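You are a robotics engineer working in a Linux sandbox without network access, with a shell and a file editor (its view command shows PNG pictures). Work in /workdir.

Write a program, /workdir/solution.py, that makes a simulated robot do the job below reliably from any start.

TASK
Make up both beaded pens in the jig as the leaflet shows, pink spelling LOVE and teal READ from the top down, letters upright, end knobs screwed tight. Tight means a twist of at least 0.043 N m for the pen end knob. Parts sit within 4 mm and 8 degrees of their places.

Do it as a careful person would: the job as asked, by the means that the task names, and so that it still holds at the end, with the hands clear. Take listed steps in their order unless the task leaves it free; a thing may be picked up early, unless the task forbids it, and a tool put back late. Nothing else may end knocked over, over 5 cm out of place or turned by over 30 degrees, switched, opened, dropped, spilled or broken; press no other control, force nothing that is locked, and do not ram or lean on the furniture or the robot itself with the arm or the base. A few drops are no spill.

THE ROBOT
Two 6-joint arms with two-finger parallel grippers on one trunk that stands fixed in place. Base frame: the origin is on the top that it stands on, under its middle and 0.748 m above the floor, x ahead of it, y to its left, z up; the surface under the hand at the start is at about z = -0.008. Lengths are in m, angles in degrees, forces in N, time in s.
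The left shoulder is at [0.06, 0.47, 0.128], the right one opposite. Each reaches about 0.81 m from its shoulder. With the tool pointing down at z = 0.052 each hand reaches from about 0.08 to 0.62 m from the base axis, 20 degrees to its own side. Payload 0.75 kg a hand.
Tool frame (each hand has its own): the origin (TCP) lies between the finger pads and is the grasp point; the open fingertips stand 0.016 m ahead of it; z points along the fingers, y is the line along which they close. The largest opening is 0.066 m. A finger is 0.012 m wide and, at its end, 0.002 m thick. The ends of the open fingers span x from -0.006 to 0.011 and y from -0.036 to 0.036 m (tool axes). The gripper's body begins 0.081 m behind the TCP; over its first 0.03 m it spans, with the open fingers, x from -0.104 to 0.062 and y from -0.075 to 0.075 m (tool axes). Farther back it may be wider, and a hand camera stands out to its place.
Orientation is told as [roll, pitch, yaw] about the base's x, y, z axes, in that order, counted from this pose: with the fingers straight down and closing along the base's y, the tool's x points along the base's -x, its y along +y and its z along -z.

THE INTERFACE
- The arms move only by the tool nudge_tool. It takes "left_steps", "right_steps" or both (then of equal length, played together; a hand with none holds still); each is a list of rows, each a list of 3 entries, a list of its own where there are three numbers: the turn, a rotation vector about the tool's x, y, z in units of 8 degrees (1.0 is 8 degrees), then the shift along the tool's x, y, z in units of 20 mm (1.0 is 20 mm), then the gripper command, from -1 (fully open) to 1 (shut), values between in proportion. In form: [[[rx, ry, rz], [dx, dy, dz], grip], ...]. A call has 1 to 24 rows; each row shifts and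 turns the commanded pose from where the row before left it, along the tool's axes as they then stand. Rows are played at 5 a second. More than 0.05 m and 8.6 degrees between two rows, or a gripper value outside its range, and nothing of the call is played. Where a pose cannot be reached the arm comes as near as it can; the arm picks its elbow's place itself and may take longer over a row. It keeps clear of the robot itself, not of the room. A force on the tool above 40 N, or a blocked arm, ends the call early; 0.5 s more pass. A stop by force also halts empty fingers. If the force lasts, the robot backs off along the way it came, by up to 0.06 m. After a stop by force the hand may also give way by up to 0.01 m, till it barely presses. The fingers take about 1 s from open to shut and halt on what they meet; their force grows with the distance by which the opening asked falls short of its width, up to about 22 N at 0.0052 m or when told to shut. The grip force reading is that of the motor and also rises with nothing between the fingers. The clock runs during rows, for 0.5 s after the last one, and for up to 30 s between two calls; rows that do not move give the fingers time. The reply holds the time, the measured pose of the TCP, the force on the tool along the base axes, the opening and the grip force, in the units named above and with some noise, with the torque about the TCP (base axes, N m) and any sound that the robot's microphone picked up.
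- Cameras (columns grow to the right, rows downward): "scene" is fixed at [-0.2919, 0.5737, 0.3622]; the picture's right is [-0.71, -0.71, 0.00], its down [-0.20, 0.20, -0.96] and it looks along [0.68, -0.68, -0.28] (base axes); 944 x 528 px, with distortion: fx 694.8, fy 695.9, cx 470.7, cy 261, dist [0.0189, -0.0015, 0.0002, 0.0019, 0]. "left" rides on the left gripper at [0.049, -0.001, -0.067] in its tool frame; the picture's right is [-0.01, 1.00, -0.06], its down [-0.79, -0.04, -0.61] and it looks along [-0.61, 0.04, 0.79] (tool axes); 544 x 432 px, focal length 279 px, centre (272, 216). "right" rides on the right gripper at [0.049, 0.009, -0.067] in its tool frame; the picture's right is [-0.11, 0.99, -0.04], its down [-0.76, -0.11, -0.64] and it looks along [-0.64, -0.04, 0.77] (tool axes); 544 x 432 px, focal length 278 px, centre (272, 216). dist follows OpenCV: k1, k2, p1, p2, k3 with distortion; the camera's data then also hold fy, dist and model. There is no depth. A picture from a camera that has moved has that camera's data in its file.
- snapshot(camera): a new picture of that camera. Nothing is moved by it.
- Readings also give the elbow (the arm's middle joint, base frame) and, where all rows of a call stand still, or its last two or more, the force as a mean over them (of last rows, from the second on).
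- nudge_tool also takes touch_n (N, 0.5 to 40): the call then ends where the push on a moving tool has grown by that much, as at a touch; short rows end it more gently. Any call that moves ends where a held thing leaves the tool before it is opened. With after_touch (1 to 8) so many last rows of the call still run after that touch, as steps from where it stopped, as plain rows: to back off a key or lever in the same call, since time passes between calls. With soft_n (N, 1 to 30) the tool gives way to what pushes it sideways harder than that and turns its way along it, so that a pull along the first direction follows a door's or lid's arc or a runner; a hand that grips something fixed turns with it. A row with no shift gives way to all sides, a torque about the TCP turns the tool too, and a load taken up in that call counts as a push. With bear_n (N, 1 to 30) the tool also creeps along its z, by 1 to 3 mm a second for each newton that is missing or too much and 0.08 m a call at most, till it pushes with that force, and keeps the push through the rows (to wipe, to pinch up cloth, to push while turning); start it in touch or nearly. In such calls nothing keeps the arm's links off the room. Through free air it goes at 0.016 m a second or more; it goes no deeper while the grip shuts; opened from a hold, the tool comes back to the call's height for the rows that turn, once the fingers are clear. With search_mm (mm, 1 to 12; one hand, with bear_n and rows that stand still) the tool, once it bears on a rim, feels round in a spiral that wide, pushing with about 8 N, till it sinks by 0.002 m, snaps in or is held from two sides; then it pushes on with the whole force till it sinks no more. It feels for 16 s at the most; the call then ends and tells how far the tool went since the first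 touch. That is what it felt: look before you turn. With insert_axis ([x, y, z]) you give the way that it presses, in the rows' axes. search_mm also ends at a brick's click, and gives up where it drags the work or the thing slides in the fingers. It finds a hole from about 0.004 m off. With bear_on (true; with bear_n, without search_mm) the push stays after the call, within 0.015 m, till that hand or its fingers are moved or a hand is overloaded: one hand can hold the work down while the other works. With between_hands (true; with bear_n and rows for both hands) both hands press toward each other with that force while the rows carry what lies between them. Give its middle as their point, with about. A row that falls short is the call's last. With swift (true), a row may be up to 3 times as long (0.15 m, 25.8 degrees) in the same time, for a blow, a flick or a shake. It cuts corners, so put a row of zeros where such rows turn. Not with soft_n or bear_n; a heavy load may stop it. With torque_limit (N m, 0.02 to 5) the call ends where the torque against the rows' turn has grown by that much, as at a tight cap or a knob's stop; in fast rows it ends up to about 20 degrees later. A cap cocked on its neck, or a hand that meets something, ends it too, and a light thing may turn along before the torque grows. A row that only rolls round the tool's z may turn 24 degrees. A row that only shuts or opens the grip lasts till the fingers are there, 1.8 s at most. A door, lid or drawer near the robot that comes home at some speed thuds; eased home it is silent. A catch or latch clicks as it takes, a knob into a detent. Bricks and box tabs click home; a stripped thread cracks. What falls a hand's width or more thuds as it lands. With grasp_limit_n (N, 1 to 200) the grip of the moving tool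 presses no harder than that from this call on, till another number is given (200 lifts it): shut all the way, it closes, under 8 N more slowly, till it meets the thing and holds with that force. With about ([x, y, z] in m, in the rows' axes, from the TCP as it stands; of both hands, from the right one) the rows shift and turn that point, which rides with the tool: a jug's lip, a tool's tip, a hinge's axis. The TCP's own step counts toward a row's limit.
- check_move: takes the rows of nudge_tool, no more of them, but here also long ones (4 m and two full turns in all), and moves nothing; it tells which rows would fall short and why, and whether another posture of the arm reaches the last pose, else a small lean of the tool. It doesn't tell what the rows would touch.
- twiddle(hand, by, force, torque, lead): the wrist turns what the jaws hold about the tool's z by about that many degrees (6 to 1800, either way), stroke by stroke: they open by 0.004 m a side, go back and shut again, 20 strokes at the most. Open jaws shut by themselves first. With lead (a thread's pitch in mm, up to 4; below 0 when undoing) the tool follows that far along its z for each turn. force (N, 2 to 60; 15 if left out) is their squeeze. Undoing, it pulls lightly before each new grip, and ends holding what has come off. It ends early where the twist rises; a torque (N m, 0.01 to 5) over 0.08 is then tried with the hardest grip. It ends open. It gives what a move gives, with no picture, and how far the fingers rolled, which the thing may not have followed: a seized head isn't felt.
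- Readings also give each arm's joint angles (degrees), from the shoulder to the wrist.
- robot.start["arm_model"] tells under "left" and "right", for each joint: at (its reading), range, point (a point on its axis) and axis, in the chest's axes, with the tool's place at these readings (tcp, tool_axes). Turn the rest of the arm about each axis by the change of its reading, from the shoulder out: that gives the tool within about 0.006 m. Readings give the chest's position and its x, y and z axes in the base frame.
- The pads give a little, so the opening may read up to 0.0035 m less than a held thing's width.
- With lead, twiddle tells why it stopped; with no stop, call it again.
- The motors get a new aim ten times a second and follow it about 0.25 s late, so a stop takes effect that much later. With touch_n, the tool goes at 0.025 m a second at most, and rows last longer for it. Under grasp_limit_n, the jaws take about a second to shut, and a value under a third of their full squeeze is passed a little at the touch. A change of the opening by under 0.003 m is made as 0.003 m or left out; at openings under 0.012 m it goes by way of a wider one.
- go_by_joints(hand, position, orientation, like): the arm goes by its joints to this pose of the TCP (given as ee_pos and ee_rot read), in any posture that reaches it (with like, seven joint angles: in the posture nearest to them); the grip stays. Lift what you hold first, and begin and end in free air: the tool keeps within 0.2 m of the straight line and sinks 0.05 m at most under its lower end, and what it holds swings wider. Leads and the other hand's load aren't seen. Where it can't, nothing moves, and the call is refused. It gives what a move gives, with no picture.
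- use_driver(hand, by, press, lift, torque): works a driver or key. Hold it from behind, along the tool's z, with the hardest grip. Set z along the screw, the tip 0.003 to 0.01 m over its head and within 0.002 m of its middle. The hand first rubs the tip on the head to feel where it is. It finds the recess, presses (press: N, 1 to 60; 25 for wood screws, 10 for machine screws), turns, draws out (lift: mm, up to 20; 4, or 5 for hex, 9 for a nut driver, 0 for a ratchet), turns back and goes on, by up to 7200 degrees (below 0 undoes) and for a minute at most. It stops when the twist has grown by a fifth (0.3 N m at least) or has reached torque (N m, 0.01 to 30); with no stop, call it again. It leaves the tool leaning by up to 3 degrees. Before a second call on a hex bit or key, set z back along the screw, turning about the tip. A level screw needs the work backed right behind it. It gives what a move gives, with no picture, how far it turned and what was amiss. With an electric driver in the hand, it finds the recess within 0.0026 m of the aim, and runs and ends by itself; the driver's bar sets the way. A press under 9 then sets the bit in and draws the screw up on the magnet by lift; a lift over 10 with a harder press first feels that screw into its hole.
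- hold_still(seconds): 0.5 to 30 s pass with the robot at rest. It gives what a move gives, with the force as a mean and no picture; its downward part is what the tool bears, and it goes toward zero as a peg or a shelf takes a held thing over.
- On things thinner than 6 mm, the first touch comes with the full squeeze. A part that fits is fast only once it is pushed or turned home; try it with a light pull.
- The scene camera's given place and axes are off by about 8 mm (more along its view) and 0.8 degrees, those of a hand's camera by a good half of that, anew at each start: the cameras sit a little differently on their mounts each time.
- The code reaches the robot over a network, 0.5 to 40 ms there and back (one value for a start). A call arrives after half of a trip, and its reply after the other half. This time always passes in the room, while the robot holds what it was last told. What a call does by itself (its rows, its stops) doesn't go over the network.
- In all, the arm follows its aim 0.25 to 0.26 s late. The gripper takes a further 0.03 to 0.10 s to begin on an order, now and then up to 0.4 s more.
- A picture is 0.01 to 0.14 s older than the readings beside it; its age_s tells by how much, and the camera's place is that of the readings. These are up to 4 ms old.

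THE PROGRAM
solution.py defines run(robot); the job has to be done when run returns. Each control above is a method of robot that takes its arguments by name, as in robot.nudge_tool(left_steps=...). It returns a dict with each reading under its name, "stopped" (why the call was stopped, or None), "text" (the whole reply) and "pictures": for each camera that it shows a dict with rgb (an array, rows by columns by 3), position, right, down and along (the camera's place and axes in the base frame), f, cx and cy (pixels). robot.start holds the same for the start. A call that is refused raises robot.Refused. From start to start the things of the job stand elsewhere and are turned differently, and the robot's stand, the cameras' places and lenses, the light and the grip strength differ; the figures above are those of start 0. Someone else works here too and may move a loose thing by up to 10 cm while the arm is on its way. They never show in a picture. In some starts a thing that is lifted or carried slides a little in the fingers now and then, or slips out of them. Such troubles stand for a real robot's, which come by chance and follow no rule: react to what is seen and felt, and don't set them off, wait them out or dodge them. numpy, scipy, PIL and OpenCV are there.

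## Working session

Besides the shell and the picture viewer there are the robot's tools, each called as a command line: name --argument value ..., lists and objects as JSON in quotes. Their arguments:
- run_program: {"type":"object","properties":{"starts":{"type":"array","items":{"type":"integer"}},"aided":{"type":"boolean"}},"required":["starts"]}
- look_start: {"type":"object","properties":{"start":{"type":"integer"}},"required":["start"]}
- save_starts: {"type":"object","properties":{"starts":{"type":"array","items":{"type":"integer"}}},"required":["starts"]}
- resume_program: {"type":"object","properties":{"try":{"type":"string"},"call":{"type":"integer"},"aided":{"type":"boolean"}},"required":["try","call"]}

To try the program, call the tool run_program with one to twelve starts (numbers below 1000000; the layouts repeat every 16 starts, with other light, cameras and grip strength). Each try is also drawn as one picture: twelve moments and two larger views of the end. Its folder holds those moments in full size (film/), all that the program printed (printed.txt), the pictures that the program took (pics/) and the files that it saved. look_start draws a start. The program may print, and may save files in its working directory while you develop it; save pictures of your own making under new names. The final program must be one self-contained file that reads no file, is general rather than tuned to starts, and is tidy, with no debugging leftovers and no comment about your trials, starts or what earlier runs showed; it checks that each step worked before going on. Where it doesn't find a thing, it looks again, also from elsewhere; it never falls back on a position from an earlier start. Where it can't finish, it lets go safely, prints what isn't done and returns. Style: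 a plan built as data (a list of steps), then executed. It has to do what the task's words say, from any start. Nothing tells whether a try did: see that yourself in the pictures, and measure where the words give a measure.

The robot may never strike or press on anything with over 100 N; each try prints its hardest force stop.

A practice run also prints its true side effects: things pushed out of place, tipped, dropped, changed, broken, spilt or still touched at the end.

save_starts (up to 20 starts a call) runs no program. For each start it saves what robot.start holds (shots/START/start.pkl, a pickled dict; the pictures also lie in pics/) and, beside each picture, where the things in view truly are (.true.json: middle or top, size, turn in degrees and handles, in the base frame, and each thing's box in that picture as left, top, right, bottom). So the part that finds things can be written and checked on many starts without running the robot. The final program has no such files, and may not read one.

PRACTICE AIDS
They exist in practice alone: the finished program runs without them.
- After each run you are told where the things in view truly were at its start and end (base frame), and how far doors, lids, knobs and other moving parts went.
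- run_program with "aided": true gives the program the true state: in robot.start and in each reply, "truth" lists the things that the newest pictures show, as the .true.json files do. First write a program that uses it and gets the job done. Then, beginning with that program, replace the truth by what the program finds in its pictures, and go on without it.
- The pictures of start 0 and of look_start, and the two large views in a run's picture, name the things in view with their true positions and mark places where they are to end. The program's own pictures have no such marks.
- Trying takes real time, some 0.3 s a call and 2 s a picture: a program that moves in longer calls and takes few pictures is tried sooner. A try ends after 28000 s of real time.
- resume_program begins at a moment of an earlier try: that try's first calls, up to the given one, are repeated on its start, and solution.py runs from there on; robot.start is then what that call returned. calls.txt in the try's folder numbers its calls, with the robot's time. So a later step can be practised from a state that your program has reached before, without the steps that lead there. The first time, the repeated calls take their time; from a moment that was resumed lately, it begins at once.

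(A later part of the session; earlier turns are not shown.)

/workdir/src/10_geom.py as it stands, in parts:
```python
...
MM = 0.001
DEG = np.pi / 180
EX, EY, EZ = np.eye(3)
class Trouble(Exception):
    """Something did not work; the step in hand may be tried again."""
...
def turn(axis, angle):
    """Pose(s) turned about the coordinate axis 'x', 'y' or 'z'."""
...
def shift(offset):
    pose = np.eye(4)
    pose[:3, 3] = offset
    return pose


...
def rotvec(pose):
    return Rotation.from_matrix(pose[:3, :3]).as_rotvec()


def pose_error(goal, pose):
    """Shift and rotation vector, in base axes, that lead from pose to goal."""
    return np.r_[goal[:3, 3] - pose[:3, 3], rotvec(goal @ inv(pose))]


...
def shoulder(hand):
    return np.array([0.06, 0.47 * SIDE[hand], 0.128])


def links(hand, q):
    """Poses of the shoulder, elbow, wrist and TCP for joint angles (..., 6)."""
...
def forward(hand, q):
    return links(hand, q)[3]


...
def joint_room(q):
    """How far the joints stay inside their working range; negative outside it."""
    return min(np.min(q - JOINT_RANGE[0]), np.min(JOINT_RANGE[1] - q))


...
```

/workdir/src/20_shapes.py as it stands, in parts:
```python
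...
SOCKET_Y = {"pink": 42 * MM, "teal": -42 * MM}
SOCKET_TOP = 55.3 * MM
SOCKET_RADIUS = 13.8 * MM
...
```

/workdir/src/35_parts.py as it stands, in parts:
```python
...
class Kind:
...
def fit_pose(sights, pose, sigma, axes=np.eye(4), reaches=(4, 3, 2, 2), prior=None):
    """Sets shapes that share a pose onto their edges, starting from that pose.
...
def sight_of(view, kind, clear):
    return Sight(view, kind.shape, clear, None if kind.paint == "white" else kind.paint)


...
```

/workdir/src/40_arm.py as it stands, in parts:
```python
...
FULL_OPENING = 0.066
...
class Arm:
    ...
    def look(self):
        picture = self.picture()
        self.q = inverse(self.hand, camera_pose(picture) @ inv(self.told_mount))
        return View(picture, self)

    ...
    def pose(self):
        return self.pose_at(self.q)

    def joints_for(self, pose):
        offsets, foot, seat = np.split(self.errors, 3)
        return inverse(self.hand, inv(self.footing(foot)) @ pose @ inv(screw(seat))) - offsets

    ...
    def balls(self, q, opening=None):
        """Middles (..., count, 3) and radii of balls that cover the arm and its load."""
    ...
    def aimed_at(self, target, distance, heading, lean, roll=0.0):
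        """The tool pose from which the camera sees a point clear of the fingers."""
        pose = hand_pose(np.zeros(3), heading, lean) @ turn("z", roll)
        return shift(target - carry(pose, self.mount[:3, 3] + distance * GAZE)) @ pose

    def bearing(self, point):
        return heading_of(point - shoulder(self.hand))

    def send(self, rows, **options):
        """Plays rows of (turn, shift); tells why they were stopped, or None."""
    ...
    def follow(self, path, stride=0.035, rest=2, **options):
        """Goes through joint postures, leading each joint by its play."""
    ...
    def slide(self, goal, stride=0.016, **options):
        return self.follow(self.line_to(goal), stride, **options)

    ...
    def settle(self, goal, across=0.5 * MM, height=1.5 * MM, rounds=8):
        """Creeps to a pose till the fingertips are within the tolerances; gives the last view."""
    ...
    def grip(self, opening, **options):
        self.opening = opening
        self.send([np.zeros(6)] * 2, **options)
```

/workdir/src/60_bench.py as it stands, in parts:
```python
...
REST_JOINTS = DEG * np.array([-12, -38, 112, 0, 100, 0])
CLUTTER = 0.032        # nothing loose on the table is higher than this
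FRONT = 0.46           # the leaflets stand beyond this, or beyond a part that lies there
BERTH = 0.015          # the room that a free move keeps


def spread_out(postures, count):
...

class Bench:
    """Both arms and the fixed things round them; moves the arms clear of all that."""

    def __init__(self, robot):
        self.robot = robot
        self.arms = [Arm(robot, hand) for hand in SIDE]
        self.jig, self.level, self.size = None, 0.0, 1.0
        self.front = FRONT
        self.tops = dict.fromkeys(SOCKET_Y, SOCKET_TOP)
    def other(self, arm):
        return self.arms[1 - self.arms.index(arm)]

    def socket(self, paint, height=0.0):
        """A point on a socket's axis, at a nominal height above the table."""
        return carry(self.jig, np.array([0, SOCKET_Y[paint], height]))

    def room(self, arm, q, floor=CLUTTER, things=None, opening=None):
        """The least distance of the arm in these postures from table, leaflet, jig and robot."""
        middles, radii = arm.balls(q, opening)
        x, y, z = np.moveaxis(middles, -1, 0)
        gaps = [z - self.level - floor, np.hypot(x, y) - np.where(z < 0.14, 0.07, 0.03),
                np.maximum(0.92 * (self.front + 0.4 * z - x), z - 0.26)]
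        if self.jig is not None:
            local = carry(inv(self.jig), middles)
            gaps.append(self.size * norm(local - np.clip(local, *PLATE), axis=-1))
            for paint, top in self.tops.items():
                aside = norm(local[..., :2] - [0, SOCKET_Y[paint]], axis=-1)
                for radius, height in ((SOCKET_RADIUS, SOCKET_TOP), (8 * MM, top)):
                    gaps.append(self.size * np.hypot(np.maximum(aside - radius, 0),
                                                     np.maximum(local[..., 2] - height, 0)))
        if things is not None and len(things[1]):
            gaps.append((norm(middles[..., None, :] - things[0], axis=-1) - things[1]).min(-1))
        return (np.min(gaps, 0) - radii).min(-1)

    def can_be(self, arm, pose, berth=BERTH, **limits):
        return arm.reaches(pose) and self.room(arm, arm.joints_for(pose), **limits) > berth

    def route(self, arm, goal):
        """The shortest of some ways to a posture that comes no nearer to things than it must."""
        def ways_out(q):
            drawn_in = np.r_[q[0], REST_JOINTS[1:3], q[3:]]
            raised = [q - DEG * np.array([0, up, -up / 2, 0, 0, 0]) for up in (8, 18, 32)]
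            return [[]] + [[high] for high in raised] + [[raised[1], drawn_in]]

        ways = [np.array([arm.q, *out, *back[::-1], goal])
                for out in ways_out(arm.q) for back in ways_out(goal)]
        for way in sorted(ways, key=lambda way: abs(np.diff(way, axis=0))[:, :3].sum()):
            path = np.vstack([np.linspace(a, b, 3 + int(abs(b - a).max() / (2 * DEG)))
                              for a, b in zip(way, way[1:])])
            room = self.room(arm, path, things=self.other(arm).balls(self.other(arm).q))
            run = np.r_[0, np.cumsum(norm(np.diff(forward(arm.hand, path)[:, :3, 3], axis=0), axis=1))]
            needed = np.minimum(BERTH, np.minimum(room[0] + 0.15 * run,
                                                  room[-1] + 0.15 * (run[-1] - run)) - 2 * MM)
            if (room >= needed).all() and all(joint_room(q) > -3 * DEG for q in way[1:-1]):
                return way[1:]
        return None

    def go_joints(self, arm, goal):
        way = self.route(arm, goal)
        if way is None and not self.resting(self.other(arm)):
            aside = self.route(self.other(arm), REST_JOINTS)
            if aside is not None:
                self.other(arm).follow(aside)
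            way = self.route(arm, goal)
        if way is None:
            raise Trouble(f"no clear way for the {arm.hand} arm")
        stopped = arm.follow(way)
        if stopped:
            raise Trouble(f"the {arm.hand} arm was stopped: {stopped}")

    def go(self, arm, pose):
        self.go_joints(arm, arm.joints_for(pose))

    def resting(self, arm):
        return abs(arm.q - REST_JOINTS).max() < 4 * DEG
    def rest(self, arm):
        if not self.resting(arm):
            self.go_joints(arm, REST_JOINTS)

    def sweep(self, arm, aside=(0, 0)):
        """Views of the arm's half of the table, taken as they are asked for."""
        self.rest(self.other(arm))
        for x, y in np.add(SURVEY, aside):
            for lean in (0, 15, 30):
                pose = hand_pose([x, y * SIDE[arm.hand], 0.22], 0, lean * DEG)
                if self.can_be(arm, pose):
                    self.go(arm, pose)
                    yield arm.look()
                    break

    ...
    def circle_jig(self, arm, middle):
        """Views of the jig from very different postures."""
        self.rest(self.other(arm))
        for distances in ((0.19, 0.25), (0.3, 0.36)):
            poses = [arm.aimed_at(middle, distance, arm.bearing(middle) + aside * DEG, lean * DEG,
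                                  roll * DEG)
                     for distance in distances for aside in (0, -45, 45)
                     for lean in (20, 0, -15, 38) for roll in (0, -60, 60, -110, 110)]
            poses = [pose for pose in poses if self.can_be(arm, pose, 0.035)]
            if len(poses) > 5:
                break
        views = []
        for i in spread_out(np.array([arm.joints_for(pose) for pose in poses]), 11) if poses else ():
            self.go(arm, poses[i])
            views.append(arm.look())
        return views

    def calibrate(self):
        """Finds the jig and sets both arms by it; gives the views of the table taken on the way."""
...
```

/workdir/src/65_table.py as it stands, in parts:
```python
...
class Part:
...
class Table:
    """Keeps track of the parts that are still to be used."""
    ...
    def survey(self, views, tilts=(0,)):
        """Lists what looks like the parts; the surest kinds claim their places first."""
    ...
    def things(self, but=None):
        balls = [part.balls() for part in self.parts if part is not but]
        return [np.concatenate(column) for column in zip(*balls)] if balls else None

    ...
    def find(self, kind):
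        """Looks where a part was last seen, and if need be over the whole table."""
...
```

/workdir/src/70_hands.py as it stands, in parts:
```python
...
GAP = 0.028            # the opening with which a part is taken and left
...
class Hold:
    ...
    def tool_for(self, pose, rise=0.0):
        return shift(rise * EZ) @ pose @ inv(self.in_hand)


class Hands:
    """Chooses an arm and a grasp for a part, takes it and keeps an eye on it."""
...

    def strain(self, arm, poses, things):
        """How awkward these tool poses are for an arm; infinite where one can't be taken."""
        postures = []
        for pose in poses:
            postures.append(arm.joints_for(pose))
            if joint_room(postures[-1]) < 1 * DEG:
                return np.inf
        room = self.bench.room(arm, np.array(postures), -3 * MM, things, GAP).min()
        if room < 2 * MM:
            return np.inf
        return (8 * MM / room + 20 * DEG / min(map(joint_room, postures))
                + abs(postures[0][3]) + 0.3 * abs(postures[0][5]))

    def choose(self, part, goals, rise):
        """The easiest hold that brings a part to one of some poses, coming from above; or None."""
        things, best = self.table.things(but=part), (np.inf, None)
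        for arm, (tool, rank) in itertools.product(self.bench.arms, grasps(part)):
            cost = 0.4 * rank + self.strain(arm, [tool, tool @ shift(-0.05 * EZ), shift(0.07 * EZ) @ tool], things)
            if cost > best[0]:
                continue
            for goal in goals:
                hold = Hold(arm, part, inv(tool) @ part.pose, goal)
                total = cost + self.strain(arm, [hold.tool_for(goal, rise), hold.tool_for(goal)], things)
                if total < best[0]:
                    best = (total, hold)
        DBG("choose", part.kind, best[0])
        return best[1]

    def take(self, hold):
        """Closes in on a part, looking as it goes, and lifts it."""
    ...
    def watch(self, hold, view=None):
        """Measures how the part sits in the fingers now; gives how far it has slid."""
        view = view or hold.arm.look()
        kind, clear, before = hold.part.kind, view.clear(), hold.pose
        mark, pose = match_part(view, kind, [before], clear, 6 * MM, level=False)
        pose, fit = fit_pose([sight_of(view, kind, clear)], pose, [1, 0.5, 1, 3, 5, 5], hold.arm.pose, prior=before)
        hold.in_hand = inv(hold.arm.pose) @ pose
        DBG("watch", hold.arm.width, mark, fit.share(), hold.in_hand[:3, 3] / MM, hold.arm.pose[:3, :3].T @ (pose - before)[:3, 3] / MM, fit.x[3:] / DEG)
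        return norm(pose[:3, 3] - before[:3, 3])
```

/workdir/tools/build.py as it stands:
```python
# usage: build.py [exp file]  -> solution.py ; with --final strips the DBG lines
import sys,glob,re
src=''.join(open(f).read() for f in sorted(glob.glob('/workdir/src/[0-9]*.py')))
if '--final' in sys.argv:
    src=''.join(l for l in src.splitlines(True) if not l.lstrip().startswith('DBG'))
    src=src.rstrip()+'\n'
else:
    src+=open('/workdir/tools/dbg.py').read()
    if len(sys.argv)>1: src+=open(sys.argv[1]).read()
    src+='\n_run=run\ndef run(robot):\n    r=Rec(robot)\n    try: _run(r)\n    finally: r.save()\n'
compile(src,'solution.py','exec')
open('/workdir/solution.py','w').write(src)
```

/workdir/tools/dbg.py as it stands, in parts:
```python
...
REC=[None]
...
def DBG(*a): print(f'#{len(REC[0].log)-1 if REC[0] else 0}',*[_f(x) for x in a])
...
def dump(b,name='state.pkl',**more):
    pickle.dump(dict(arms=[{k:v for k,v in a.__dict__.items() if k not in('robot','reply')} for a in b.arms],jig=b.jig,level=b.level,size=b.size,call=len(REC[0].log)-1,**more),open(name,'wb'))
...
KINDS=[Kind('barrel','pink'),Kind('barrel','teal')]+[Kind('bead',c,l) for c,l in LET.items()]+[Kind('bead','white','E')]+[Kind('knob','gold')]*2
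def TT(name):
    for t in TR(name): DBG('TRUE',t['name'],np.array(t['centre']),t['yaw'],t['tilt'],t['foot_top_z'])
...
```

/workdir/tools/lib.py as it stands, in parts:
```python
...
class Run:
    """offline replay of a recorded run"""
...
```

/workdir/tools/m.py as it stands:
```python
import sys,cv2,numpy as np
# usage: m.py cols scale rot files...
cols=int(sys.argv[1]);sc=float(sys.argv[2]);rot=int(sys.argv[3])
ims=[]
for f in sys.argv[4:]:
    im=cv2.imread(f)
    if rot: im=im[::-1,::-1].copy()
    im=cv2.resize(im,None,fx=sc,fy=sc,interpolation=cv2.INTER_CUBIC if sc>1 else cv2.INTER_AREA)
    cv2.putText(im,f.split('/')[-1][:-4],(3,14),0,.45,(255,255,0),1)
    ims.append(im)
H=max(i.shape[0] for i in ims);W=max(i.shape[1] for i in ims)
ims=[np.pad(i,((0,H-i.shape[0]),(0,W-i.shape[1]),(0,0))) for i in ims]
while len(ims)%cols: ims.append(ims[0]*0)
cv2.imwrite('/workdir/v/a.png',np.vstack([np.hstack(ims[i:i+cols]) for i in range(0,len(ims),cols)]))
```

View /workdir/v/a.png

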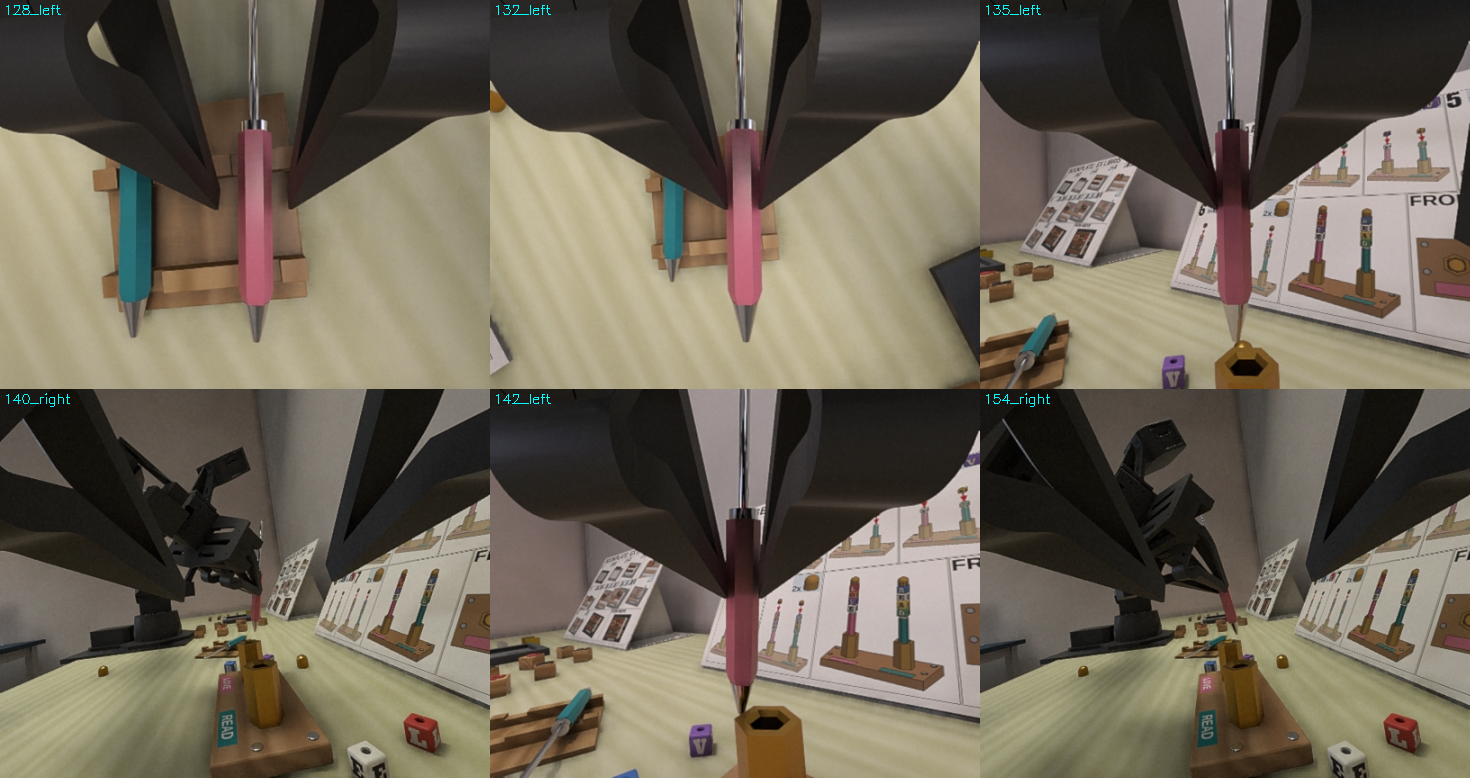

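```bash
cd /workdir && cat >> tools/dbg.py <<'EOF'
def save_all(b,tb,name='state.pkl',**more):
    dump(b,name,parts=[(p.kind.__dict__,p.pose,p.mark) for p in tb.parts],tops=b.tops,**more);DBG('SAVED',name)
def restore(robot,d,name='state.pkl'):
    st=pickle.load(open(f'/workdir/runs/{d}/{name}','rb'));b=Bench(robot)
    for a,v in zip(b.arms,st['arms']):
        a.__dict__.update({k:x for k,x in v.items() if k not in('q','width')})
    b.jig,b.level,b.size,b.tops=st['jig'],st['level'],st['size'],st['tops']
    tb=Table(b,KINDS);tb.parts=[Part(Kind(**k),p,m) for k,p,m in st['parts']]
    return b,tb,st
EOF
cat > exp/e4.py <<'EOF'
def run(robot):
    b=Bench(robot);tb=Table(b,KINDS);tb.survey(b.calibrate());H=Hands(b,tb)
    b.rest(b.arms[1]);save_all(b,tb,'cal.pkl')
    a=b.arms[0]
    q0=DEG*np.array([75.9,36,54.7,-53.3,105.8,110.9])
    for rate in (1,2,4):
        b.go_joints(a,q0);s=a.q.copy()
        a.follow([s-DEG*np.array([0,rate*(i+1),0,0,0,0]) for i in range(4)],.05,0)
        DBG('rate',rate,(a.q-s)/DEG);a.send([np.zeros(6)]*2);DBG((a.q-s)/DEG)
    for paint in SOCKET_Y:
        part=tb.find(Kind('barrel',paint))
        goals=[b.jig@shift([0,SOCKET_Y[paint],.0645])@turn('z',k*60*DEG) for k in range(6)]
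        h=H.choose(part,goals,.05);a=h.arm;o=b.other(a)
        DBG(a.hand,a.joints_for(h.tool_for(part.pose))/DEG,a.joints_for(h.tool_for(h.goal))/DEG)
        H.take(h);TT(paint)
        p=b.socket(paint,.07);b.go(o,o.aimed_at(p,.2,o.bearing(p),60*DEG))
        b.go(a,h.tool_for(h.goal,.06));H.watch(h);TT(paint)
        for rise in (.045,.028,.02,.012,.004,0):
            g=h.tool_for(h.goal,rise);a.slide(g,.008)
            if rise>.025: a.settle(g,1*MM)
            o.look();a.look();DBG(rise,pose_error(g,a.pose)[:3]/MM,a.force,a.width);TT(paint)
        a.grip(GAP);a.load=np.zeros((0,4));o.look();TT(paint);a.slide(a.pose@shift(-.04*EZ),.008);a.look();TT(paint)
        b.tops[paint]=.17
    save_all(b,tb)
EOF
python tools/build.py exp/e4.py
```

```text
(no output)
```

run_program --starts '[3]' --aided true

```text
start 3: the program ran to its end; ended at 290 s after 250 calls; force stops 0; side effects: the hand isn't clear of pen teal barrel; picture: runs/013_start3/film.png
truly, at the start (base frame, m): pink pen barrel middle [0.251, 0.244, 0.012], turned 82.0 degrees; white letter bead middle [0.322, -0.133, 0.001], turned -158.0 degrees; purple letter bead middle [0.361, 0.133, 0.001], turned -132.0 degrees; orange letter bead middle [0.422, -0.179, 0.001], turned 169.0 degrees; red letter bead middle [0.446, -0.059, 0.001], turned 126.0 degrees; teal pen barrel middle [0.296, 0.222, 0.012], turned 67.0 degrees; green letter bead middle [0.37, -0.159, 0.001], turned 126.0 degrees; yellow letter bead middle [0.522, -0.216, 0.001], turned 26.0 degrees; white letter bead middle [0.4, -0.079, 0.001], turned 18.0 degrees; blue letter bead middle [0.305, 0.123, 0.001], turned -104.0 degrees; pen end knob middle [0.407, 0.107, 0.002], turned -91.0 degrees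; pen end knob middle [0.068, 0.193, 0.002], turned -32.0 degrees; pen rest middle [0.284, 0.253, 0.001], turned -110.0 degrees; leaflet middle [0.594, 0.099, 0.126], turned -84.0 degrees; flower type block middle [0.256, 0.438, 0.005], turned -100.0 degrees; letter b type block middle [0.312, 0.47, 0.005], turned -101.0 degrees
truly, at the end (base frame, m): pink pen barrel middle [0.338, 0.051, 0.085], turned 36.0 degrees; white letter bead middle [0.322, -0.133, 0.001], turned -158.0 degrees; purple letter bead middle [0.361, 0.133, 0.001], turned -132.0 degrees; orange letter bead middle [0.422, -0.179, 0.001], turned 169.0 degrees; red letter bead middle [0.446, -0.059, 0.001], turned 126.0 degrees; teal pen barrel middle [0.348, -0.032, 0.085], turned -24.0 degrees; green letter bead middle [0.37, -0.159, 0.001], turned 126.0 degrees; yellow letter bead middle [0.522, -0.216, 0.001], turned 26.0 degrees; white letter bead middle [0.4, -0.079, 0.001], turned 18.0 degrees; blue letter bead middle [0.305, 0.123, 0.001], turned -104.0 degrees; pen end knob middle [0.407, 0.107, 0.002], turned -91.0 degrees; pen end knob middle [0.068, 0.193, 0.002], turned -32.0 degrees; pen rest middle [0.282, 0.259, 0.001], turned -109.0 degrees; leaflet middle [0.594, 0.099, 0.126], turned -84.0 degrees
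 0.083] -52. 90 (0.077 0.089)
#121 watch 0.012 0.701 0.837 [10.219 0.045 17.759] [-0.016 0.086 -0.067] [4.593 0.327 2.798]
#121 TRUE pink pen barrel [0.34 0.05 0.143] 39. 1 (0.065 0.22)
#125 0.045 [-0.148 0.663 -0.249] [-1.4 6.3 -0.3] 0.012
#125 TRUE pink pen barrel [0.34 0.049 0.131] 44. 1 (0.053 0.208)
#145 0.028 [0.113 0.586 -16.697] [-0.5 0.4 2.3] 0.012
#145 TRUE pink pen barrel [0.339 0.049 0.13] 45. 1 (0.052 0.207)
#148 0.02 [0.113 0.586 -24.697] [-0.5 1.3 1.8] 0.012
#148 TRUE pink pen barrel [0.339 0.049 0.13] 45. 1 (0.052 0.207)
#151 0.012 [0.123 0.577 -32.697] [0.2 0.4 1.4] 0.012
#151 TRUE pink pen barrel [0.339 0.049 0.13] 45. 1 (0.052 0.207)
#154 0.004 [0.122 0.577 -40.697] [0.7 0. 1.8] 0.012
#154 TRUE pink pen barrel [0.339 0.049 0.13] 45. 1 (0.052 0.207)
#157 0 [0.123 0.577 -44.697] [-0.3 0.7 1.] 0.012
#157 TRUE pink pen barrel [0.339 0.049 0.13] 45. 1 (0.052 0.207)
#159 TRUE pink pen barrel [0.338 0.051 0.085] 36. 2 (0.008 0.163)
#161 TRUE pink pen barrel [0.338 0.051 0.085] 36. 2 (0.008 0.163)
#166 confirm teal barrel [0.314 0.245 0.012] 0.88 0.87 ()
#166 choose teal barrel 5.457
#166 left [58.261 20.095 110.35 -26.852 71.523 -42.408] [73.714 31.518 95.582 -85.388 44.073 114.356]
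#168 close in 0.876 0.905 [0.315 0.245 0.012]
#173 close in 0.903 0.887 [0.315 0.245 0.012]
#194 watch 0.012 0.824 0.46 [8.744 -0.356 19.361] [2.646 -0.356 1.361] [3.488 4.507 0.3]
#194 TRUE teal pen barrel [0.297 0.229 0.072] 134. 93 (0.062 0.082)
#198 watch 0.012 0.792 0.79 [9.972 -0.072 18.46] [1.227 0.284 -0.901] [5.499 -2.51 1.998]
#198 TRUE teal pen barrel [0.343 -0.032 0.143] -25. 4 (0.066 0.221)
#214 0.045 [-0.714 -0.507 0.241] [1.6 5.3 1.6] 0.012
#214 TRUE teal pen barrel [0.348 -0.034 0.13] -19. 2 (0.052 0.208)
#234 0.028 [-0.64 -0.906 0.644] [3.3 3.4 13.9] 0.012
#234 TRUE teal pen barrel [0.348 -0.033 0.112] -20. 1 (0.035 0.19)
#237 0.02 [-1.121 0.145 -5.238] [1.1 12.3 16.8] 0.012
#237 TRUE teal pen barrel [0.349 -0.035 0.11] -21. 1 (0.033 0.188)
#240 0.012 [-1.091 -0.231 -7.26] [3. 5.5 18.4] 0.012
#240 TRUE teal pen barrel [0.349 -0.034 0.104] -22. 2 (0.027 0.182)
#243 0.004 [-1.335 -0.376 -7.698] [0.2 12.2 23.5] 0.012
#243 TRUE teal pen barrel [0.35 -0.034 0.097] -22. 2 (0.019 0.174)
#246 0 [-1.973 -0.344 -9.333] [1.1 8. 28.4] 0.012
#246 TRUE teal pen barrel [0.35 -0.034 0.095] -23. 3 (0.017 0.172)
#248 TRUE teal pen barrel [0.346 -0.034 0.085] -24. 2 (0.008 0.163)
#250 TRUE teal pen barrel [0.348 -0.032 0.085] -24. 2 (0.008 0.163)
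#250 SAVED state.pkl
```

```bash
cd /workdir && head -18 runs/013_start3/printed.txt | cut -c1-220; python -c "
import pickle,numpy as np
L=pickle.load(open('runs/013_start3/log.pkl','rb'))
for i in (126,128,146,):
    n,kw,r=L[i];k=[k for k in kw if 'steps' in k][0];print(i,k,len(kw[k]),r['left_ee_pos'],r['left_joint angles'],r['left_ft_force'],r['right_ee_pos'],r['stopped'])
    print([l for l in r['text'].splitlines() if not l.startswith(('left','right','chest','clock'))], [k for k in r if not k.startswith(('left','right','chest','clock'))])
"; ls runs/013_start3/pics/*.png | tail -75 | xargs -n1 basename | tr '\n' ' '
```

```text
#86 calib (13 12) 0.807 [0.349 0.006 -0.005 0.1 0.998] [2.833 3.212 1.095 5.327 0.591]
#88 SAVED cal.pkl
#91 rate 1 [0.02 -3.919 -0.019 0.009 -0.091 -0.116]
#92 [0.02 -3.919 -0.019 0.009 -0.091 -0.116]
#94 rate 2 [-0.017 -7.525 -0.649 -0.223 0.288 -0.137]
#95 [-0.017 -7.525 -0.649 -0.223 0.288 -0.137]
#97 rate 4 [0.357 -15.559 0.008 0.026 0.144 0.415]
#98 [0.388 -15.649 0.173 0.002 0.031 0.486]
#102 confirm pink barrel [0.269 0.268 0.013] 0.732 0.726 ()
#102 choose pink barrel 5.271
#102 left [62.66 14.16 120.024 -25.528 69.761 -37.18] [75.621 49.471 61.434 -55.013 99.545 119.335]
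#104 close in 0.863 0.947 [0.269 0.267 0.013]
#109 close in 0.855 0.927 [0.269 0.267 0.013]
#116 watch 0.012 0.85 0.876 [10.235 -0.04 17.826] [0.545 -0.04 -0.35] [2.655 -1.459 1.368]
#116 TRUE pink pen barrel [0.252 0.244 0.083] -52. 90 (0.077 0.089)
#121 watch 0.012 0.701 0.837 [10.219 0.045 17.759] [-0.016 0.086 -0.067] [4.593 0.327 2.798]
#121 TRUE pink pen barrel [0.34 0.05 0.143] 39. 1 (0.065 0.22)
#125 0.045 [-0.148 0.663 -0.249] [-1.4 6.3 -0.3] 0.012
126 left_steps 6 [0.3348, 0.0476, 0.1213] [74.3, 52.3, 0.0, 46.5, -53.8, 111.5, 113.7] [0.4, 1.1, 2.3] [0.3074, -0.0577, 0.1031] None
[] ['stopped', 'text', 'truth', 'pictures']
128 left_steps 5 [0.3347, 0.0476, 0.1212] [74.3, 52.3, 0.0, 46.5, -53.8, 111.5, 113.7] [0.2, 1.2, 1.2] [0.3074, -0.0577, 0.1031] None
[] ['stopped', 'text', 'truth', 'pictures']
146 left_steps 6 [0.3347, 0.0476, 0.1212] [74.3, 52.3, 0.0, 46.5, -53.8, 111.5, 113.8] [-0.5, 1.3, 1.8] [0.3074, -0.0577, 0.1031] None
[] ['stopped', 'text', 'truth', 'pictures']
135_left.png 137_left.png 140_left.png 147_left.png 149_left.png 150_right.png 151_left.png 153_left.png 155_left.png 157_left.png 159_left.png 161_left.png 163_left.png 165_left.png 167_left.png 169_left.png 170_right.png 171_left.png 173_right.png 174_left.png 176_right.png 177_left.png 180_right.png 181_left.png 183_right.png 184_left.png 186_right.png 188_left.png 191_left.png 194_left.png 196_left.png 198_left.png 200_left.png 201_left.png 203_left.png 205_left.png 207_left.png 209_left.png 211_left.png 214_left.png 216_left.png 218_left.png 220_left.png 223_left.png 228_left.png 230_left.png 232_left.png 234_left.png 236_left.png 238_left.png 240_left.png 242_left.png 243_right.png 244_left.png 246_left.png 249_left.png 251_left.png 253_left.png 255_left.png 257_left.png 259_left.png 261_left.png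 263_left.png 264_right.png 265_left.png 267_right.png 268_left.png 270_right.png 271_left.png 273_right.png 274_left.png 277_right.png 278_left.png 280_right.png 282_left.png 
```

```bash
cd /workdir && cat > exp/e5.py <<'EOF'
def chk(robot,a,qs):
    poses=forward(a.hand,np.array([a.q]+list(qs)))
    rows=[[(rotvec(s)/(8*DEG)).tolist(),(s[:3,3]/.02).tolist(),1] for s in inv(poses[:-1])@poses[1:]]
    r=robot.robot.check_move(**{a.hand+'_steps':rows});return r
def run(robot):
    b,tb,st=restore(robot,'013_start3','cal.pkl');a,o=b.arms;a.opening=0
    DBG(a.q/DEG,o.q/DEG)
    m,r=a.balls(a.q);M,R=o.balls(o.q);d=norm(m[:,None]-M,axis=-1)-r[:,None]-R;DBG(d.min(),np.unravel_index(d.argmin(),d.shape))
    r=chk(robot,a,[a.joints_for(shift(-.02*EZ)@a.pose)]);print({k:v for k,v in r.items() if k!='truth'})
    for d in ([0,0,0,0,3,0],[0,2,0,0,0,0],[0,0,-3,0,0,0],[0,-8,4,0,0,0],[-7,-15,8,0,0,0]):
        print(d,chk(robot,a,[a.q+DEG*np.array(d)])['text'][:300])
EOF
python tools/build.py exp/e5.py
```

```text
(no output)
```

resume_program --try "013_start3" --call 126

```text
start 3: the program ran to its end; ended at 211 s after 8 calls; force stops 0; side effects: pen pink barrel is still touched; picture: runs/014_start3/film.png
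truly, at the start (base frame, m): pink pen barrel middle [0.251, 0.244, 0.012], turned 82.0 degrees; white letter bead middle [0.322, -0.133, 0.001], turned -158.0 degrees; purple letter bead middle [0.361, 0.133, 0.001], turned -132.0 degrees; orange letter bead middle [0.422, -0.179, 0.001], turned 169.0 degrees; red letter bead middle [0.446, -0.059, 0.001], turned 126.0 degrees; teal pen barrel middle [0.296, 0.222, 0.012], turned 67.0 degrees; green letter bead middle [0.37, -0.159, 0.001], turned 126.0 degrees; yellow letter bead middle [0.522, -0.216, 0.001], turned 26.0 degrees; white letter bead middle [0.4, -0.079, 0.001], turned 18.0 degrees; blue letter bead middle [0.305, 0.123, 0.001], turned -104.0 degrees; pen end knob middle [0.407, 0.107, 0.002], turned -91.0 degrees; pen end knob middle [0.068, 0.193, 0.002], turned -32.0 degrees; pen rest middle [0.284, 0.253, 0.001], turned -110.0 degrees; leaflet middle [0.594, 0.099, 0.126], turned -84.0 degrees; flower type block middle [0.256, 0.438, 0.005], turned -100.0 degrees; letter b type block middle [0.312, 0.47, 0.005], turned -101.0 degrees
truly, at the end (base frame, m): pink pen barrel middle [0.339, 0.049, 0.13], turned 45.0 degrees; white letter bead middle [0.322, -0.133, 0.001], turned -158.0 degrees; purple letter bead middle [0.361, 0.133, 0.001], turned -132.0 degrees; orange letter bead middle [0.422, -0.179, 0.001], turned 169.0 degrees; red letter bead middle [0.446, -0.059, 0.001], turned 126.0 degrees; teal pen barrel middle [0.296, 0.223, 0.012], turned 64.0 degrees; green letter bead middle [0.37, -0.159, 0.001], turned 126.0 degrees; yellow letter bead middle [0.522, -0.216, 0.001], turned 26.0 degrees; white letter bead middle [0.4, -0.079, 0.001], turned 18.0 degrees; blue letter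 bead middle [0.305, 0.123, 0.001], turned -104.0 degrees; pen end knob middle [0.407, 0.107, 0.002], turned -91.0 degrees; pen end knob middle [0.068, 0.193, 0.002], turned -32.0 degrees; pen rest middle [0.284, 0.254, 0.001], turned -110.0 degrees; leaflet middle [0.594, 0.099, 0.126], turned -84.0 degrees; flower type block middle [0.256, 0.438, 0.005], turned -100.0 degrees; letter b type block middle [0.312, 0.47, 0.005], turned -101.0 degrees
#2 [74.282 52.327 46.453 -53.876 111.472 113.716] [58.576 7.525 127.952 175.624 15.221 -175.688]
#2 -0.018 (7 1)
{'stopped': None, 'text': 'left hand would fall short: row 1 (row 1: the arm would meet the other arm; short by 0.019 m and 0.0 degrees; no clear posture reaches the last pose from here; it does with the tool turned by [-5.0, -5.0, -13.0] degrees about the base axes)', 'left hand would fall short': 'row 1 (row 1: the arm would meet the other arm; short by 0.019 m and 0.0 degrees; no clear posture reaches the last pose from here; it does with the tool turned by [-5.0, -5.0, -13.0] degrees about the base axes)', 'pictures': {}}
[0, 0, 0, 0, 3, 0] every row is in reach
[0, 2, 0, 0, 0, 0] left hand would fall short: row 1 (row 1: the arm would meet the other arm; short by 0.016 m and 2.0 degrees; no clear posture reaches the last pose from here; it does with the tool turned by [-5.0, -5.0, -13.0] degrees about the base axes)
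[0, 0, -3, 0, 0, 0] every row is in reach
[0, -8, 4, 0, 0, 0] every row is in reach
[-7, -15, 8, 0, 0, 0] every row is in reach
```

```bash
cd /workdir && cat > tools/t13.py <<'EOF'
exec(open('/workdir/tools/lib.py').read())
R=Run('013_start3');b=R.bench;a,o=b.arms;a.opening=0;a.width=.012
o.q=DEG*np.array([41.3,22.3,91,41.6,55.6,166]);a.q=DEG*np.array([75.9,46.3,54.7,-53.3,105.8,110.9])
M,Rr=o.balls(o.q)
w=b.route(a,REST_JOINTS);print(w/DEG)
for q in [a.q,w[0],w[0]+.1*(w[1]-w[0]),DEG*np.array([68.9,42.9,63.5,-50.3,105.5,105.1])]:
    m,r=a.balls(q);d=norm(m[:,None]-M,axis=-1)-r[:,None]-Rr;i,j=np.unravel_index(d.argmin(),d.shape);DBG(q/DEG,d.min(),i,j,m[i],M[j])
print([l[:3,3].round(3) for l in links('left',a.q)],[l[:3,3].round(3) for l in links('right',o.q)])
L=pickle.load(open('runs/012_start3/log.pkl','rb'))
for i in (86,87,89,109,111,112,114):
    r=L[i][2]
    if 'right_ee_pos' in r: print(i,r['right_joint angles'],r['right_ft_force'],r['left_ft_force'])
EOF
python tools/t13.py; python tools/m.py 2 1 0 runs/012_start3/film/*1[67]*; ls runs/012_start3/film
```

```text
[[ 75.9  38.3  58.7 -53.3 105.8 110.9]
 [-12.  -38.  112.    0.  100.    0. ]]
[75.9 46.3 54.7 -53.3 105.8 110.9] -0.009 5 15 [0.297 -0.05 0.179] [0.344 -0.055 0.169]
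[75.9 38.3 58.7 -53.3 105.8 110.9] 0.019 5 5 [0.293 -0.032 0.235] [0.349 -0.077 0.202]
[67.11 30.67 64.03 -47.97 105.22 99.81] 0.058 5 5 [0.347 0.026 0.259] [0.349 -0.077 0.202]
[68.9 42.9 63.5 -50.3 105.5 105.1] -0.001 5 14 [0.345 0.002 0.156] [0.343 -0.042 0.143]
[array([0.06 , 0.47 , 0.128]), array([0.123, 0.22 , 0.292]), array([ 0.195, -0.066,  0.235]), array([0.326, 0.045, 0.133])] [array([ 0.06 , -0.47 ,  0.128]), array([ 0.187, -0.359,  0.383]), array([ 0.394, -0.177,  0.264]), array([ 0.363, -0.058,  0.107])]
87 [43.1, 22.3, 0.0, 91.1, 41.6, 55.6, 165.7] [-3.5, -1.7, 0.2] [-0.2, 0.0, 1.6]
89 [43.1, 22.3, 0.0, 91.1, 41.6, 55.6, 165.7] [-2.2, -2.2, 0.4] [-2.3, 1.2, -0.7]
109 [43.1, 22.3, 0.0, 91.1, 41.6, 55.6, 165.7] [-2.6, -1.9, 0.1] [0.2, -0.5, -2.1]
111 [41.1, 22.3, 0.0, 91.0, 41.6, 55.6, 165.8] [1.8, -2.3, 1.6] [-3.4, 4.3, -1.5]
112 [41.3, 22.3, 0.0, 91.0, 41.6, 55.6, 166.0] [0.5, -4.5, 1.3] [-4.5, 7.7, -0.6]
114 [42.1, 22.5, 0.0, 90.6, 41.4, 55.9, 165.3] [-2.7, -2.6, -1.2] [2.4, -0.1, 1.3]
00_0s.png
01_13s.png
02_31s.png
03_45s.png
04_67s.png
05_81s.png
06_98s.png
07_114s.png
08_149s.png
09_167s.png
10_201s.png
11_217s.png
```

```bash
cd /workdir/runs/013_start3/pics && python /workdir/tools/m.py 3 0.9 1 264_right.png 270_right.png 277_right.png 265_left.png 271_left.png 282_left.png
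```

```text
(no output)
```

View /workdir/v/a.png

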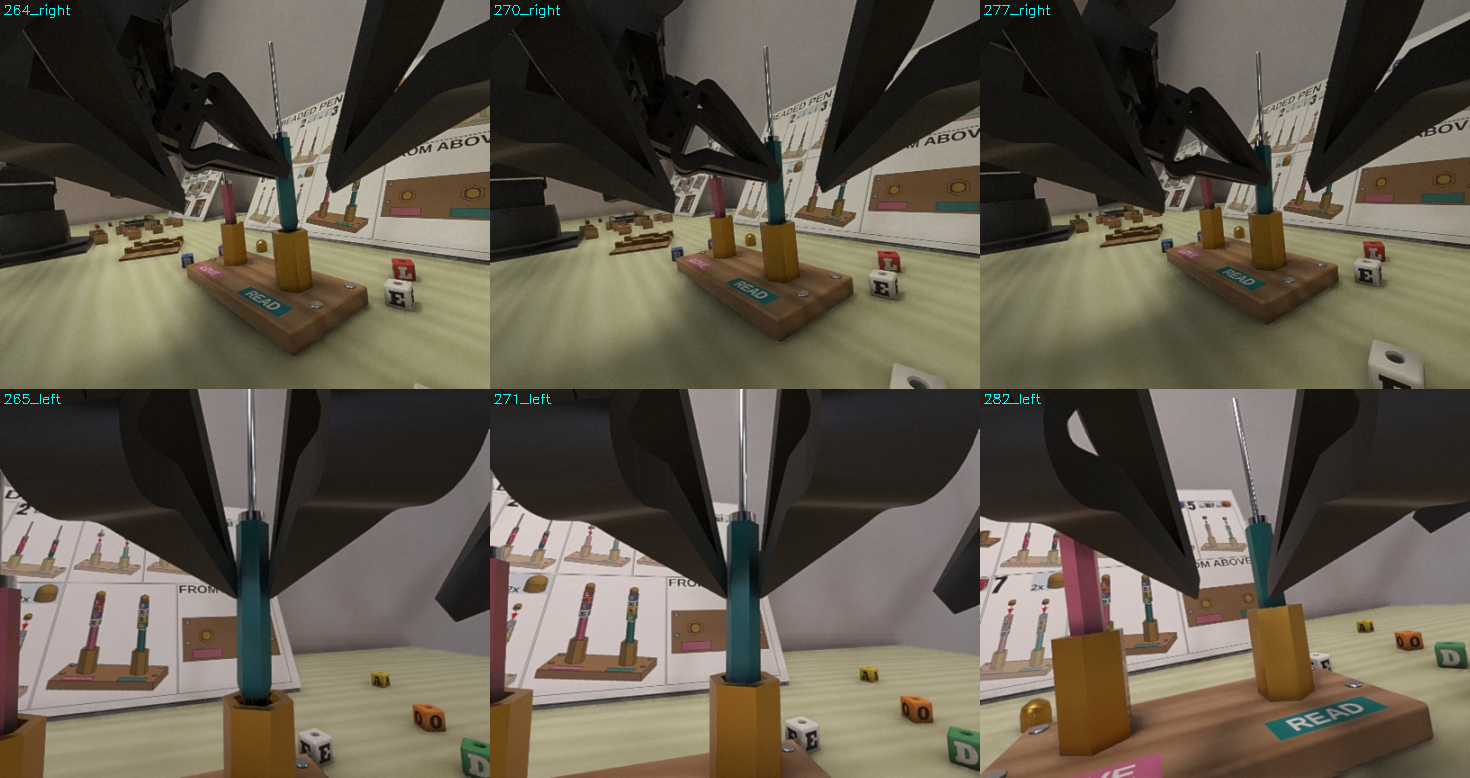

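```bash
cd /workdir && python - <<'EOF'
import re
p='src/60_bench.py';s=open(p).read()
s=s.replace('''BERTH = 0.015          # the room that a free move keeps
''','''BERTH = 0.015          # the room that a free move keeps
ARMS_APART = 0.04
''')
s=s.replace('''    def room(self, arm, q, floor=CLUTTER, things=None, opening=None):
        """The least distance of the arm in these postures from table, leaflet, jig and robot."""
''','''    def room(self, arm, q, floor=CLUTTER, things=None, opening=None, astride=None):
        """The least distance of the arm in these postures from table, leaflet, jig and trunk.

        things are further balls to keep off; astride names a pen that is between the fingers.
        """
''')
s=s.replace('''                for radius, height in ((SOCKET_RADIUS, SOCKET_TOP), (8 * MM, top)):
''','''                for radius, height in ((SOCKET_RADIUS, SOCKET_TOP), (10 * MM, top * (paint != astride))):
''')
s=s.replace('''        if things is not None and len(things[1]):
            gaps.append((norm(middles[..., None, :] - things[0], axis=-1) - things[1]).min(-1))
        return (np.min(gaps, 0) - radii).min(-1)
''','''        room = (np.min(gaps, 0) - radii).min(-1)
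        return np.minimum(room, gap_between((middles, radii), things)) if things else room
''')
s=s.replace('''class Bench:''','''def gap_between(moving, fixed):
    """The least distance between two sets of balls, for each posture of the first."""
    distances = norm(moving[0][..., None, :] - fixed[0], axis=-1)
    return (distances - moving[1][:, None] - fixed[1]).min((-2, -1))


class Bench:''')
old=s[s.index('            room = self.room(arm, path, things'):s.index('        stopped = arm.follow(way)')]
new='''            strides = norm(np.diff(forward(arm.hand, path)[:, :3, 3], axis=0), axis=1)
            run = np.r_[0, np.cumsum(strides)]
            room = self.room(arm, path)
            possible = np.minimum(room[0] + 0.15 * run, room[-1] + 0.15 * (run[-1] - run)) - 2 * MM
            if ((room >= np.minimum(BERTH, possible)).all()
                    and all(joint_room(q) > -3 * DEG for q in way[1:-1])):
                other = self.other(arm)
                return way[1:], gap_between(arm.balls(path), other.balls(other.q)).min()
        raise Trouble(f"no clear way for the {arm.hand} arm")

    def go_joints(self, arm, goal):
        way, apart = self.route(arm, goal)
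        if apart < ARMS_APART and goal is not REST_JOINTS:
            self.rest(self.other(arm))
'''
s=s.replace(old,new)
s=s.replace('''        """The shortest of some ways to a posture that comes no nearer to things than it must."""
''','''        """The shortest of some ways to a posture that comes no nearer to things than it must."""
''')
# simpler rule: only one arm is ever out at work
old=s[s.index('                other = self.other(arm)\n                return way'):s.index('        stopped = arm.follow(way)')]
s=s.replace(old,'''                return way[1:]
        raise Trouble(f"no clear way for the {arm.hand} arm")

    def go_joints(self, arm, goal):
        way = self.route(arm, goal)
''')
s=s.replace('''            room = self.room(arm, path)
''','''            room = self.room(arm, path)
''')
s=s.replace('''    def go(self, arm, pose):
''','''    def go(self, arm, pose):
        """Takes an arm to a pose; the other one makes way first."""
        self.rest(self.other(arm))
''')
s=s.replace("ARMS_APART = 0.04\n","")
s=s.replace('''        self.rest(self.other(arm))
        for x, y in''','''        for x, y in''').replace('''        self.rest(self.other(arm))
        for distances''','''        for distances''')
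s=s.replace('''        room = (np.min(gaps, 0) - radii).min(-1)
        return np.minimum(room, gap_between((middles, radii), things)) if things else room
''','''        others = filter(None, (things, self.other(arm).balls(REST_JOINTS)))
        return np.min([(np.min(gaps, 0) - radii).min(-1)]
                      + [gap_between((middles, radii), balls) for balls in others], 0)
''').replace("jig and trunk.","jig and robot.")
open(p,'w').write(s)

p='src/70_hands.py';s=open(p).read()
s=s.replace("def strain(self, arm, poses, things):","def strain(self, arm, poses, things, astride=None):").replace("things, GAP).min()","things, GAP, astride).min()")
s=s.replace("def choose(self, part, goals, rise):","def choose(self, part, goals, rise, astride=None):")
s=s.replace('''                total = cost + self.strain(arm, [hold.tool_for(goal, rise), hold.tool_for(goal)], things)
''','''                there = hold.tool_for(goal)
                poses = [shift(rise * EZ) @ there, there, there @ shift(-rise * EZ)]
                total = cost + self.strain(arm, poses, things, astride)
''')
s=s.replace('''        pose, fit = fit_pose([sight_of(view, kind, clear)], pose, [1, 0.5, 1, 3, 5, 5], hold.arm.pose, prior=before)''','''        pose, fit = fit_pose([sight_of(view, kind, clear)], pose, [1, 0.5, 1, 0.1, 5, 0.1], hold.arm.pose, prior=before)''')
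s+='''    def release(self, hold, back):
        arm = hold.arm
        arm.grip(GAP)
        arm.load = arm.load[:0]
        arm.slide(arm.pose @ shift(-back * EZ), 0.01)


'''
s=s.replace("return norm(pose[:3, 3] - before[:3, 3])\n\n\n","return norm(pose[:3, 3] - before[:3, 3])\n\n")
open(p,'w').write(s)
EOF
cat > exp/e6.py <<'EOF'
def run(robot):
    b=Bench(robot);tb=Table(b,KINDS);tb.survey(b.calibrate());H=Hands(b,tb)
    marks=[]
    for paint in SOCKET_Y:
        part=tb.find(Kind('barrel',paint))
        goals=[b.jig@shift([0,SOCKET_Y[paint],.065])@turn('z',k*60*DEG) for k in range(6)]
        h=H.choose(part,goals,.06,paint);a=h.arm
        DBG(a.hand,a.joints_for(h.tool_for(part.pose))/DEG,a.joints_for(h.tool_for(h.goal))/DEG)
        H.take(h)
        b.go(a,h.tool_for(h.goal,.06));H.watch(h)
        for rise in (.045,.028,.021,.014,.008,.002):
            g=h.tool_for(h.goal,rise);a.slide(g,.008)
            if rise>.025: a.settle(g,1*MM)
            DBG(rise,pose_error(g,a.pose)[:3]/MM,a.force,a.width)
        a.look();TT(paint);H.release(h,.06);a.look();TT(paint);marks.append(('seated',paint,len(REC[0].log)-1))
        b.tops[paint]=.172
    save_all(b,tb,'pens.pkl')
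    for paint in SOCKET_Y:
        p=b.socket(paint,.16);a=min(b.arms,key=lambda a:norm(p-shoulder(a.hand)));a.opening=FULL_OPENING
        for lean,dh,d in ((55,-35,.13),(55,0,.13),(55,35,.13),(30,35,.13),(30,-35,.13),(5,0,.13)):
            g=a.aimed_at(p,d,a.bearing(p)+dh*DEG,lean*DEG)
            if b.can_be(a,g,.005): b.go(a,g);a.look();marks.append(('empty',paint,len(REC[0].log)-1))
    for paint,kind in (('teal',Kind('bead','green','D')),):
        part=tb.find(kind)
        goals=[b.jig@shift([0,SOCKET_Y[paint],.11])@turn('z',k*90*DEG) for k in range(4)]
        h=H.choose(part,goals,.09,paint);a=h.arm
        DBG(a.hand,a.joints_for(h.tool_for(part.pose))/DEG,a.joints_for(h.tool_for(h.goal))/DEG)
        H.take(h);b.go(a,h.tool_for(h.goal,.09));H.watch(h)
        for y in (-.035,.035,0):
            a.slide(h.tool_for(h.goal,.08)@shift(y*EY));H.watch(h);marks.append(('held',paint,len(REC[0].log)-1))
    save_all(b,tb,marks=marks,hold=(a.hand,kind.__dict__,h.in_hand,h.goal))
EOF
python tools/build.py exp/e6.py; sed -n 1,110p src/60_bench.py | tail -75; python -c "
import pickle
L=pickle.load(open('runs/013_start3/log.pkl','rb'))
print([t for t in L[250][2]['truth'] if 'barrel' in t['name']])"
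```

```text
        self.tops = dict.fromkeys(SOCKET_Y, SOCKET_TOP)

    def other(self, arm):
        return self.arms[1 - self.arms.index(arm)]

    def socket(self, paint, height=0.0):
        """A point on a socket's axis, at a nominal height above the table."""
        return carry(self.jig, np.array([0, SOCKET_Y[paint], height]))

    def room(self, arm, q, floor=CLUTTER, things=None, opening=None, astride=None):
        """The least distance of the arm in these postures from table, leaflet, jig and robot.

        things are further balls to keep off; astride names a pen that is between the fingers.
        """
        middles, radii = arm.balls(q, opening)
        x, y, z = np.moveaxis(middles, -1, 0)
        gaps = [z - self.level - floor, np.hypot(x, y) - np.where(z < 0.14, 0.07, 0.03),
                np.maximum(0.92 * (self.front + 0.4 * z - x), z - 0.26)]
        if self.jig is not None:
            local = carry(inv(self.jig), middles)
            gaps.append(self.size * norm(local - np.clip(local, *PLATE), axis=-1))
            for paint, top in self.tops.items():
                aside = norm(local[..., :2] - [0, SOCKET_Y[paint]], axis=-1)
                for radius, height in ((SOCKET_RADIUS, SOCKET_TOP), (10 * MM, top * (paint != astride))):
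                    gaps.append(self.size * np.hypot(np.maximum(aside - radius, 0),
                                                     np.maximum(local[..., 2] - height, 0)))
        others = filter(None, (things, self.other(arm).balls(REST_JOINTS)))
        return np.min([(np.min(gaps, 0) - radii).min(-1)]
                      + [gap_between((middles, radii), balls) for balls in others], 0)

    def can_be(self, arm, pose, berth=BERTH, **limits):
        return arm.reaches(pose) and self.room(arm, arm.joints_for(pose), **limits) > berth

    def route(self, arm, goal):
        """The shortest of some ways to a posture that comes no nearer to things than it must."""
        def ways_out(q):
            drawn_in = np.r_[q[0], REST_JOINTS[1:3], q[3:]]
            raised = [q - DEG * np.array([0, up, -up / 2, 0, 0, 0]) for up in (8, 18, 32)]
            return [[]] + [[high] for high in raised] + [[raised[1], drawn_in]]

        ways = [np.array([arm.q, *out, *back[::-1], goal])
                for out in ways_out(arm.q) for back in ways_out(goal)]
        for way in sorted(ways, key=lambda way: abs(np.diff(way, axis=0))[:, :3].sum()):
            path = np.vstack([np.linspace(a, b, 3 + int(abs(b - a).max() / (2 * DEG)))
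                              for a, b in zip(way, way[1:])])
            strides = norm(np.diff(forward(arm.hand, path)[:, :3, 3], axis=0), axis=1)
            run = np.r_[0, np.cumsum(strides)]
            room = self.room(arm, path)
            possible = np.minimum(room[0] + 0.15 * run, room[-1] + 0.15 * (run[-1] - run)) - 2 * MM
            if ((room >= np.minimum(BERTH, possible)).all()
                    and all(joint_room(q) > -3 * DEG for q in way[1:-1])):
                return way[1:]
        raise Trouble(f"no clear way for the {arm.hand} arm")

    def go_joints(self, arm, goal):
        way = self.route(arm, goal)
        stopped = arm.follow(way)
        if stopped:
            raise Trouble(f"the {arm.hand} arm was stopped: {stopped}")

    def go(self, arm, pose):
        """Takes an arm to a pose; the other one makes way first."""
        self.rest(self.other(arm))
        self.go_joints(arm, arm.joints_for(pose))

    def resting(self, arm):
        return abs(arm.q - REST_JOINTS).max() < 4 * DEG

    def rest(self, arm):
        if not self.resting(arm):
            self.go_joints(arm, REST_JOINTS)

    def sweep(self, arm, aside=(0, 0)):
        """Views of the arm's half of the table, taken as they are asked for."""
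        for x, y in np.add(SURVEY, aside):
[{'name': 'pink pen barrel', 'centre': [0.338, 0.051, 0.085], 'size': [0.012, 0.014, 0.155], 'yaw': 36.0, 'tilt': 2, 'foot_top_z': [0.008, 0.163]}, {'name': 'teal pen barrel', 'centre': [0.348, -0.032, 0.085], 'size': [0.012, 0.014, 0.155], 'yaw': -24.0, 'tilt': 2, 'foot_top_z': [0.008, 0.163]}]
```

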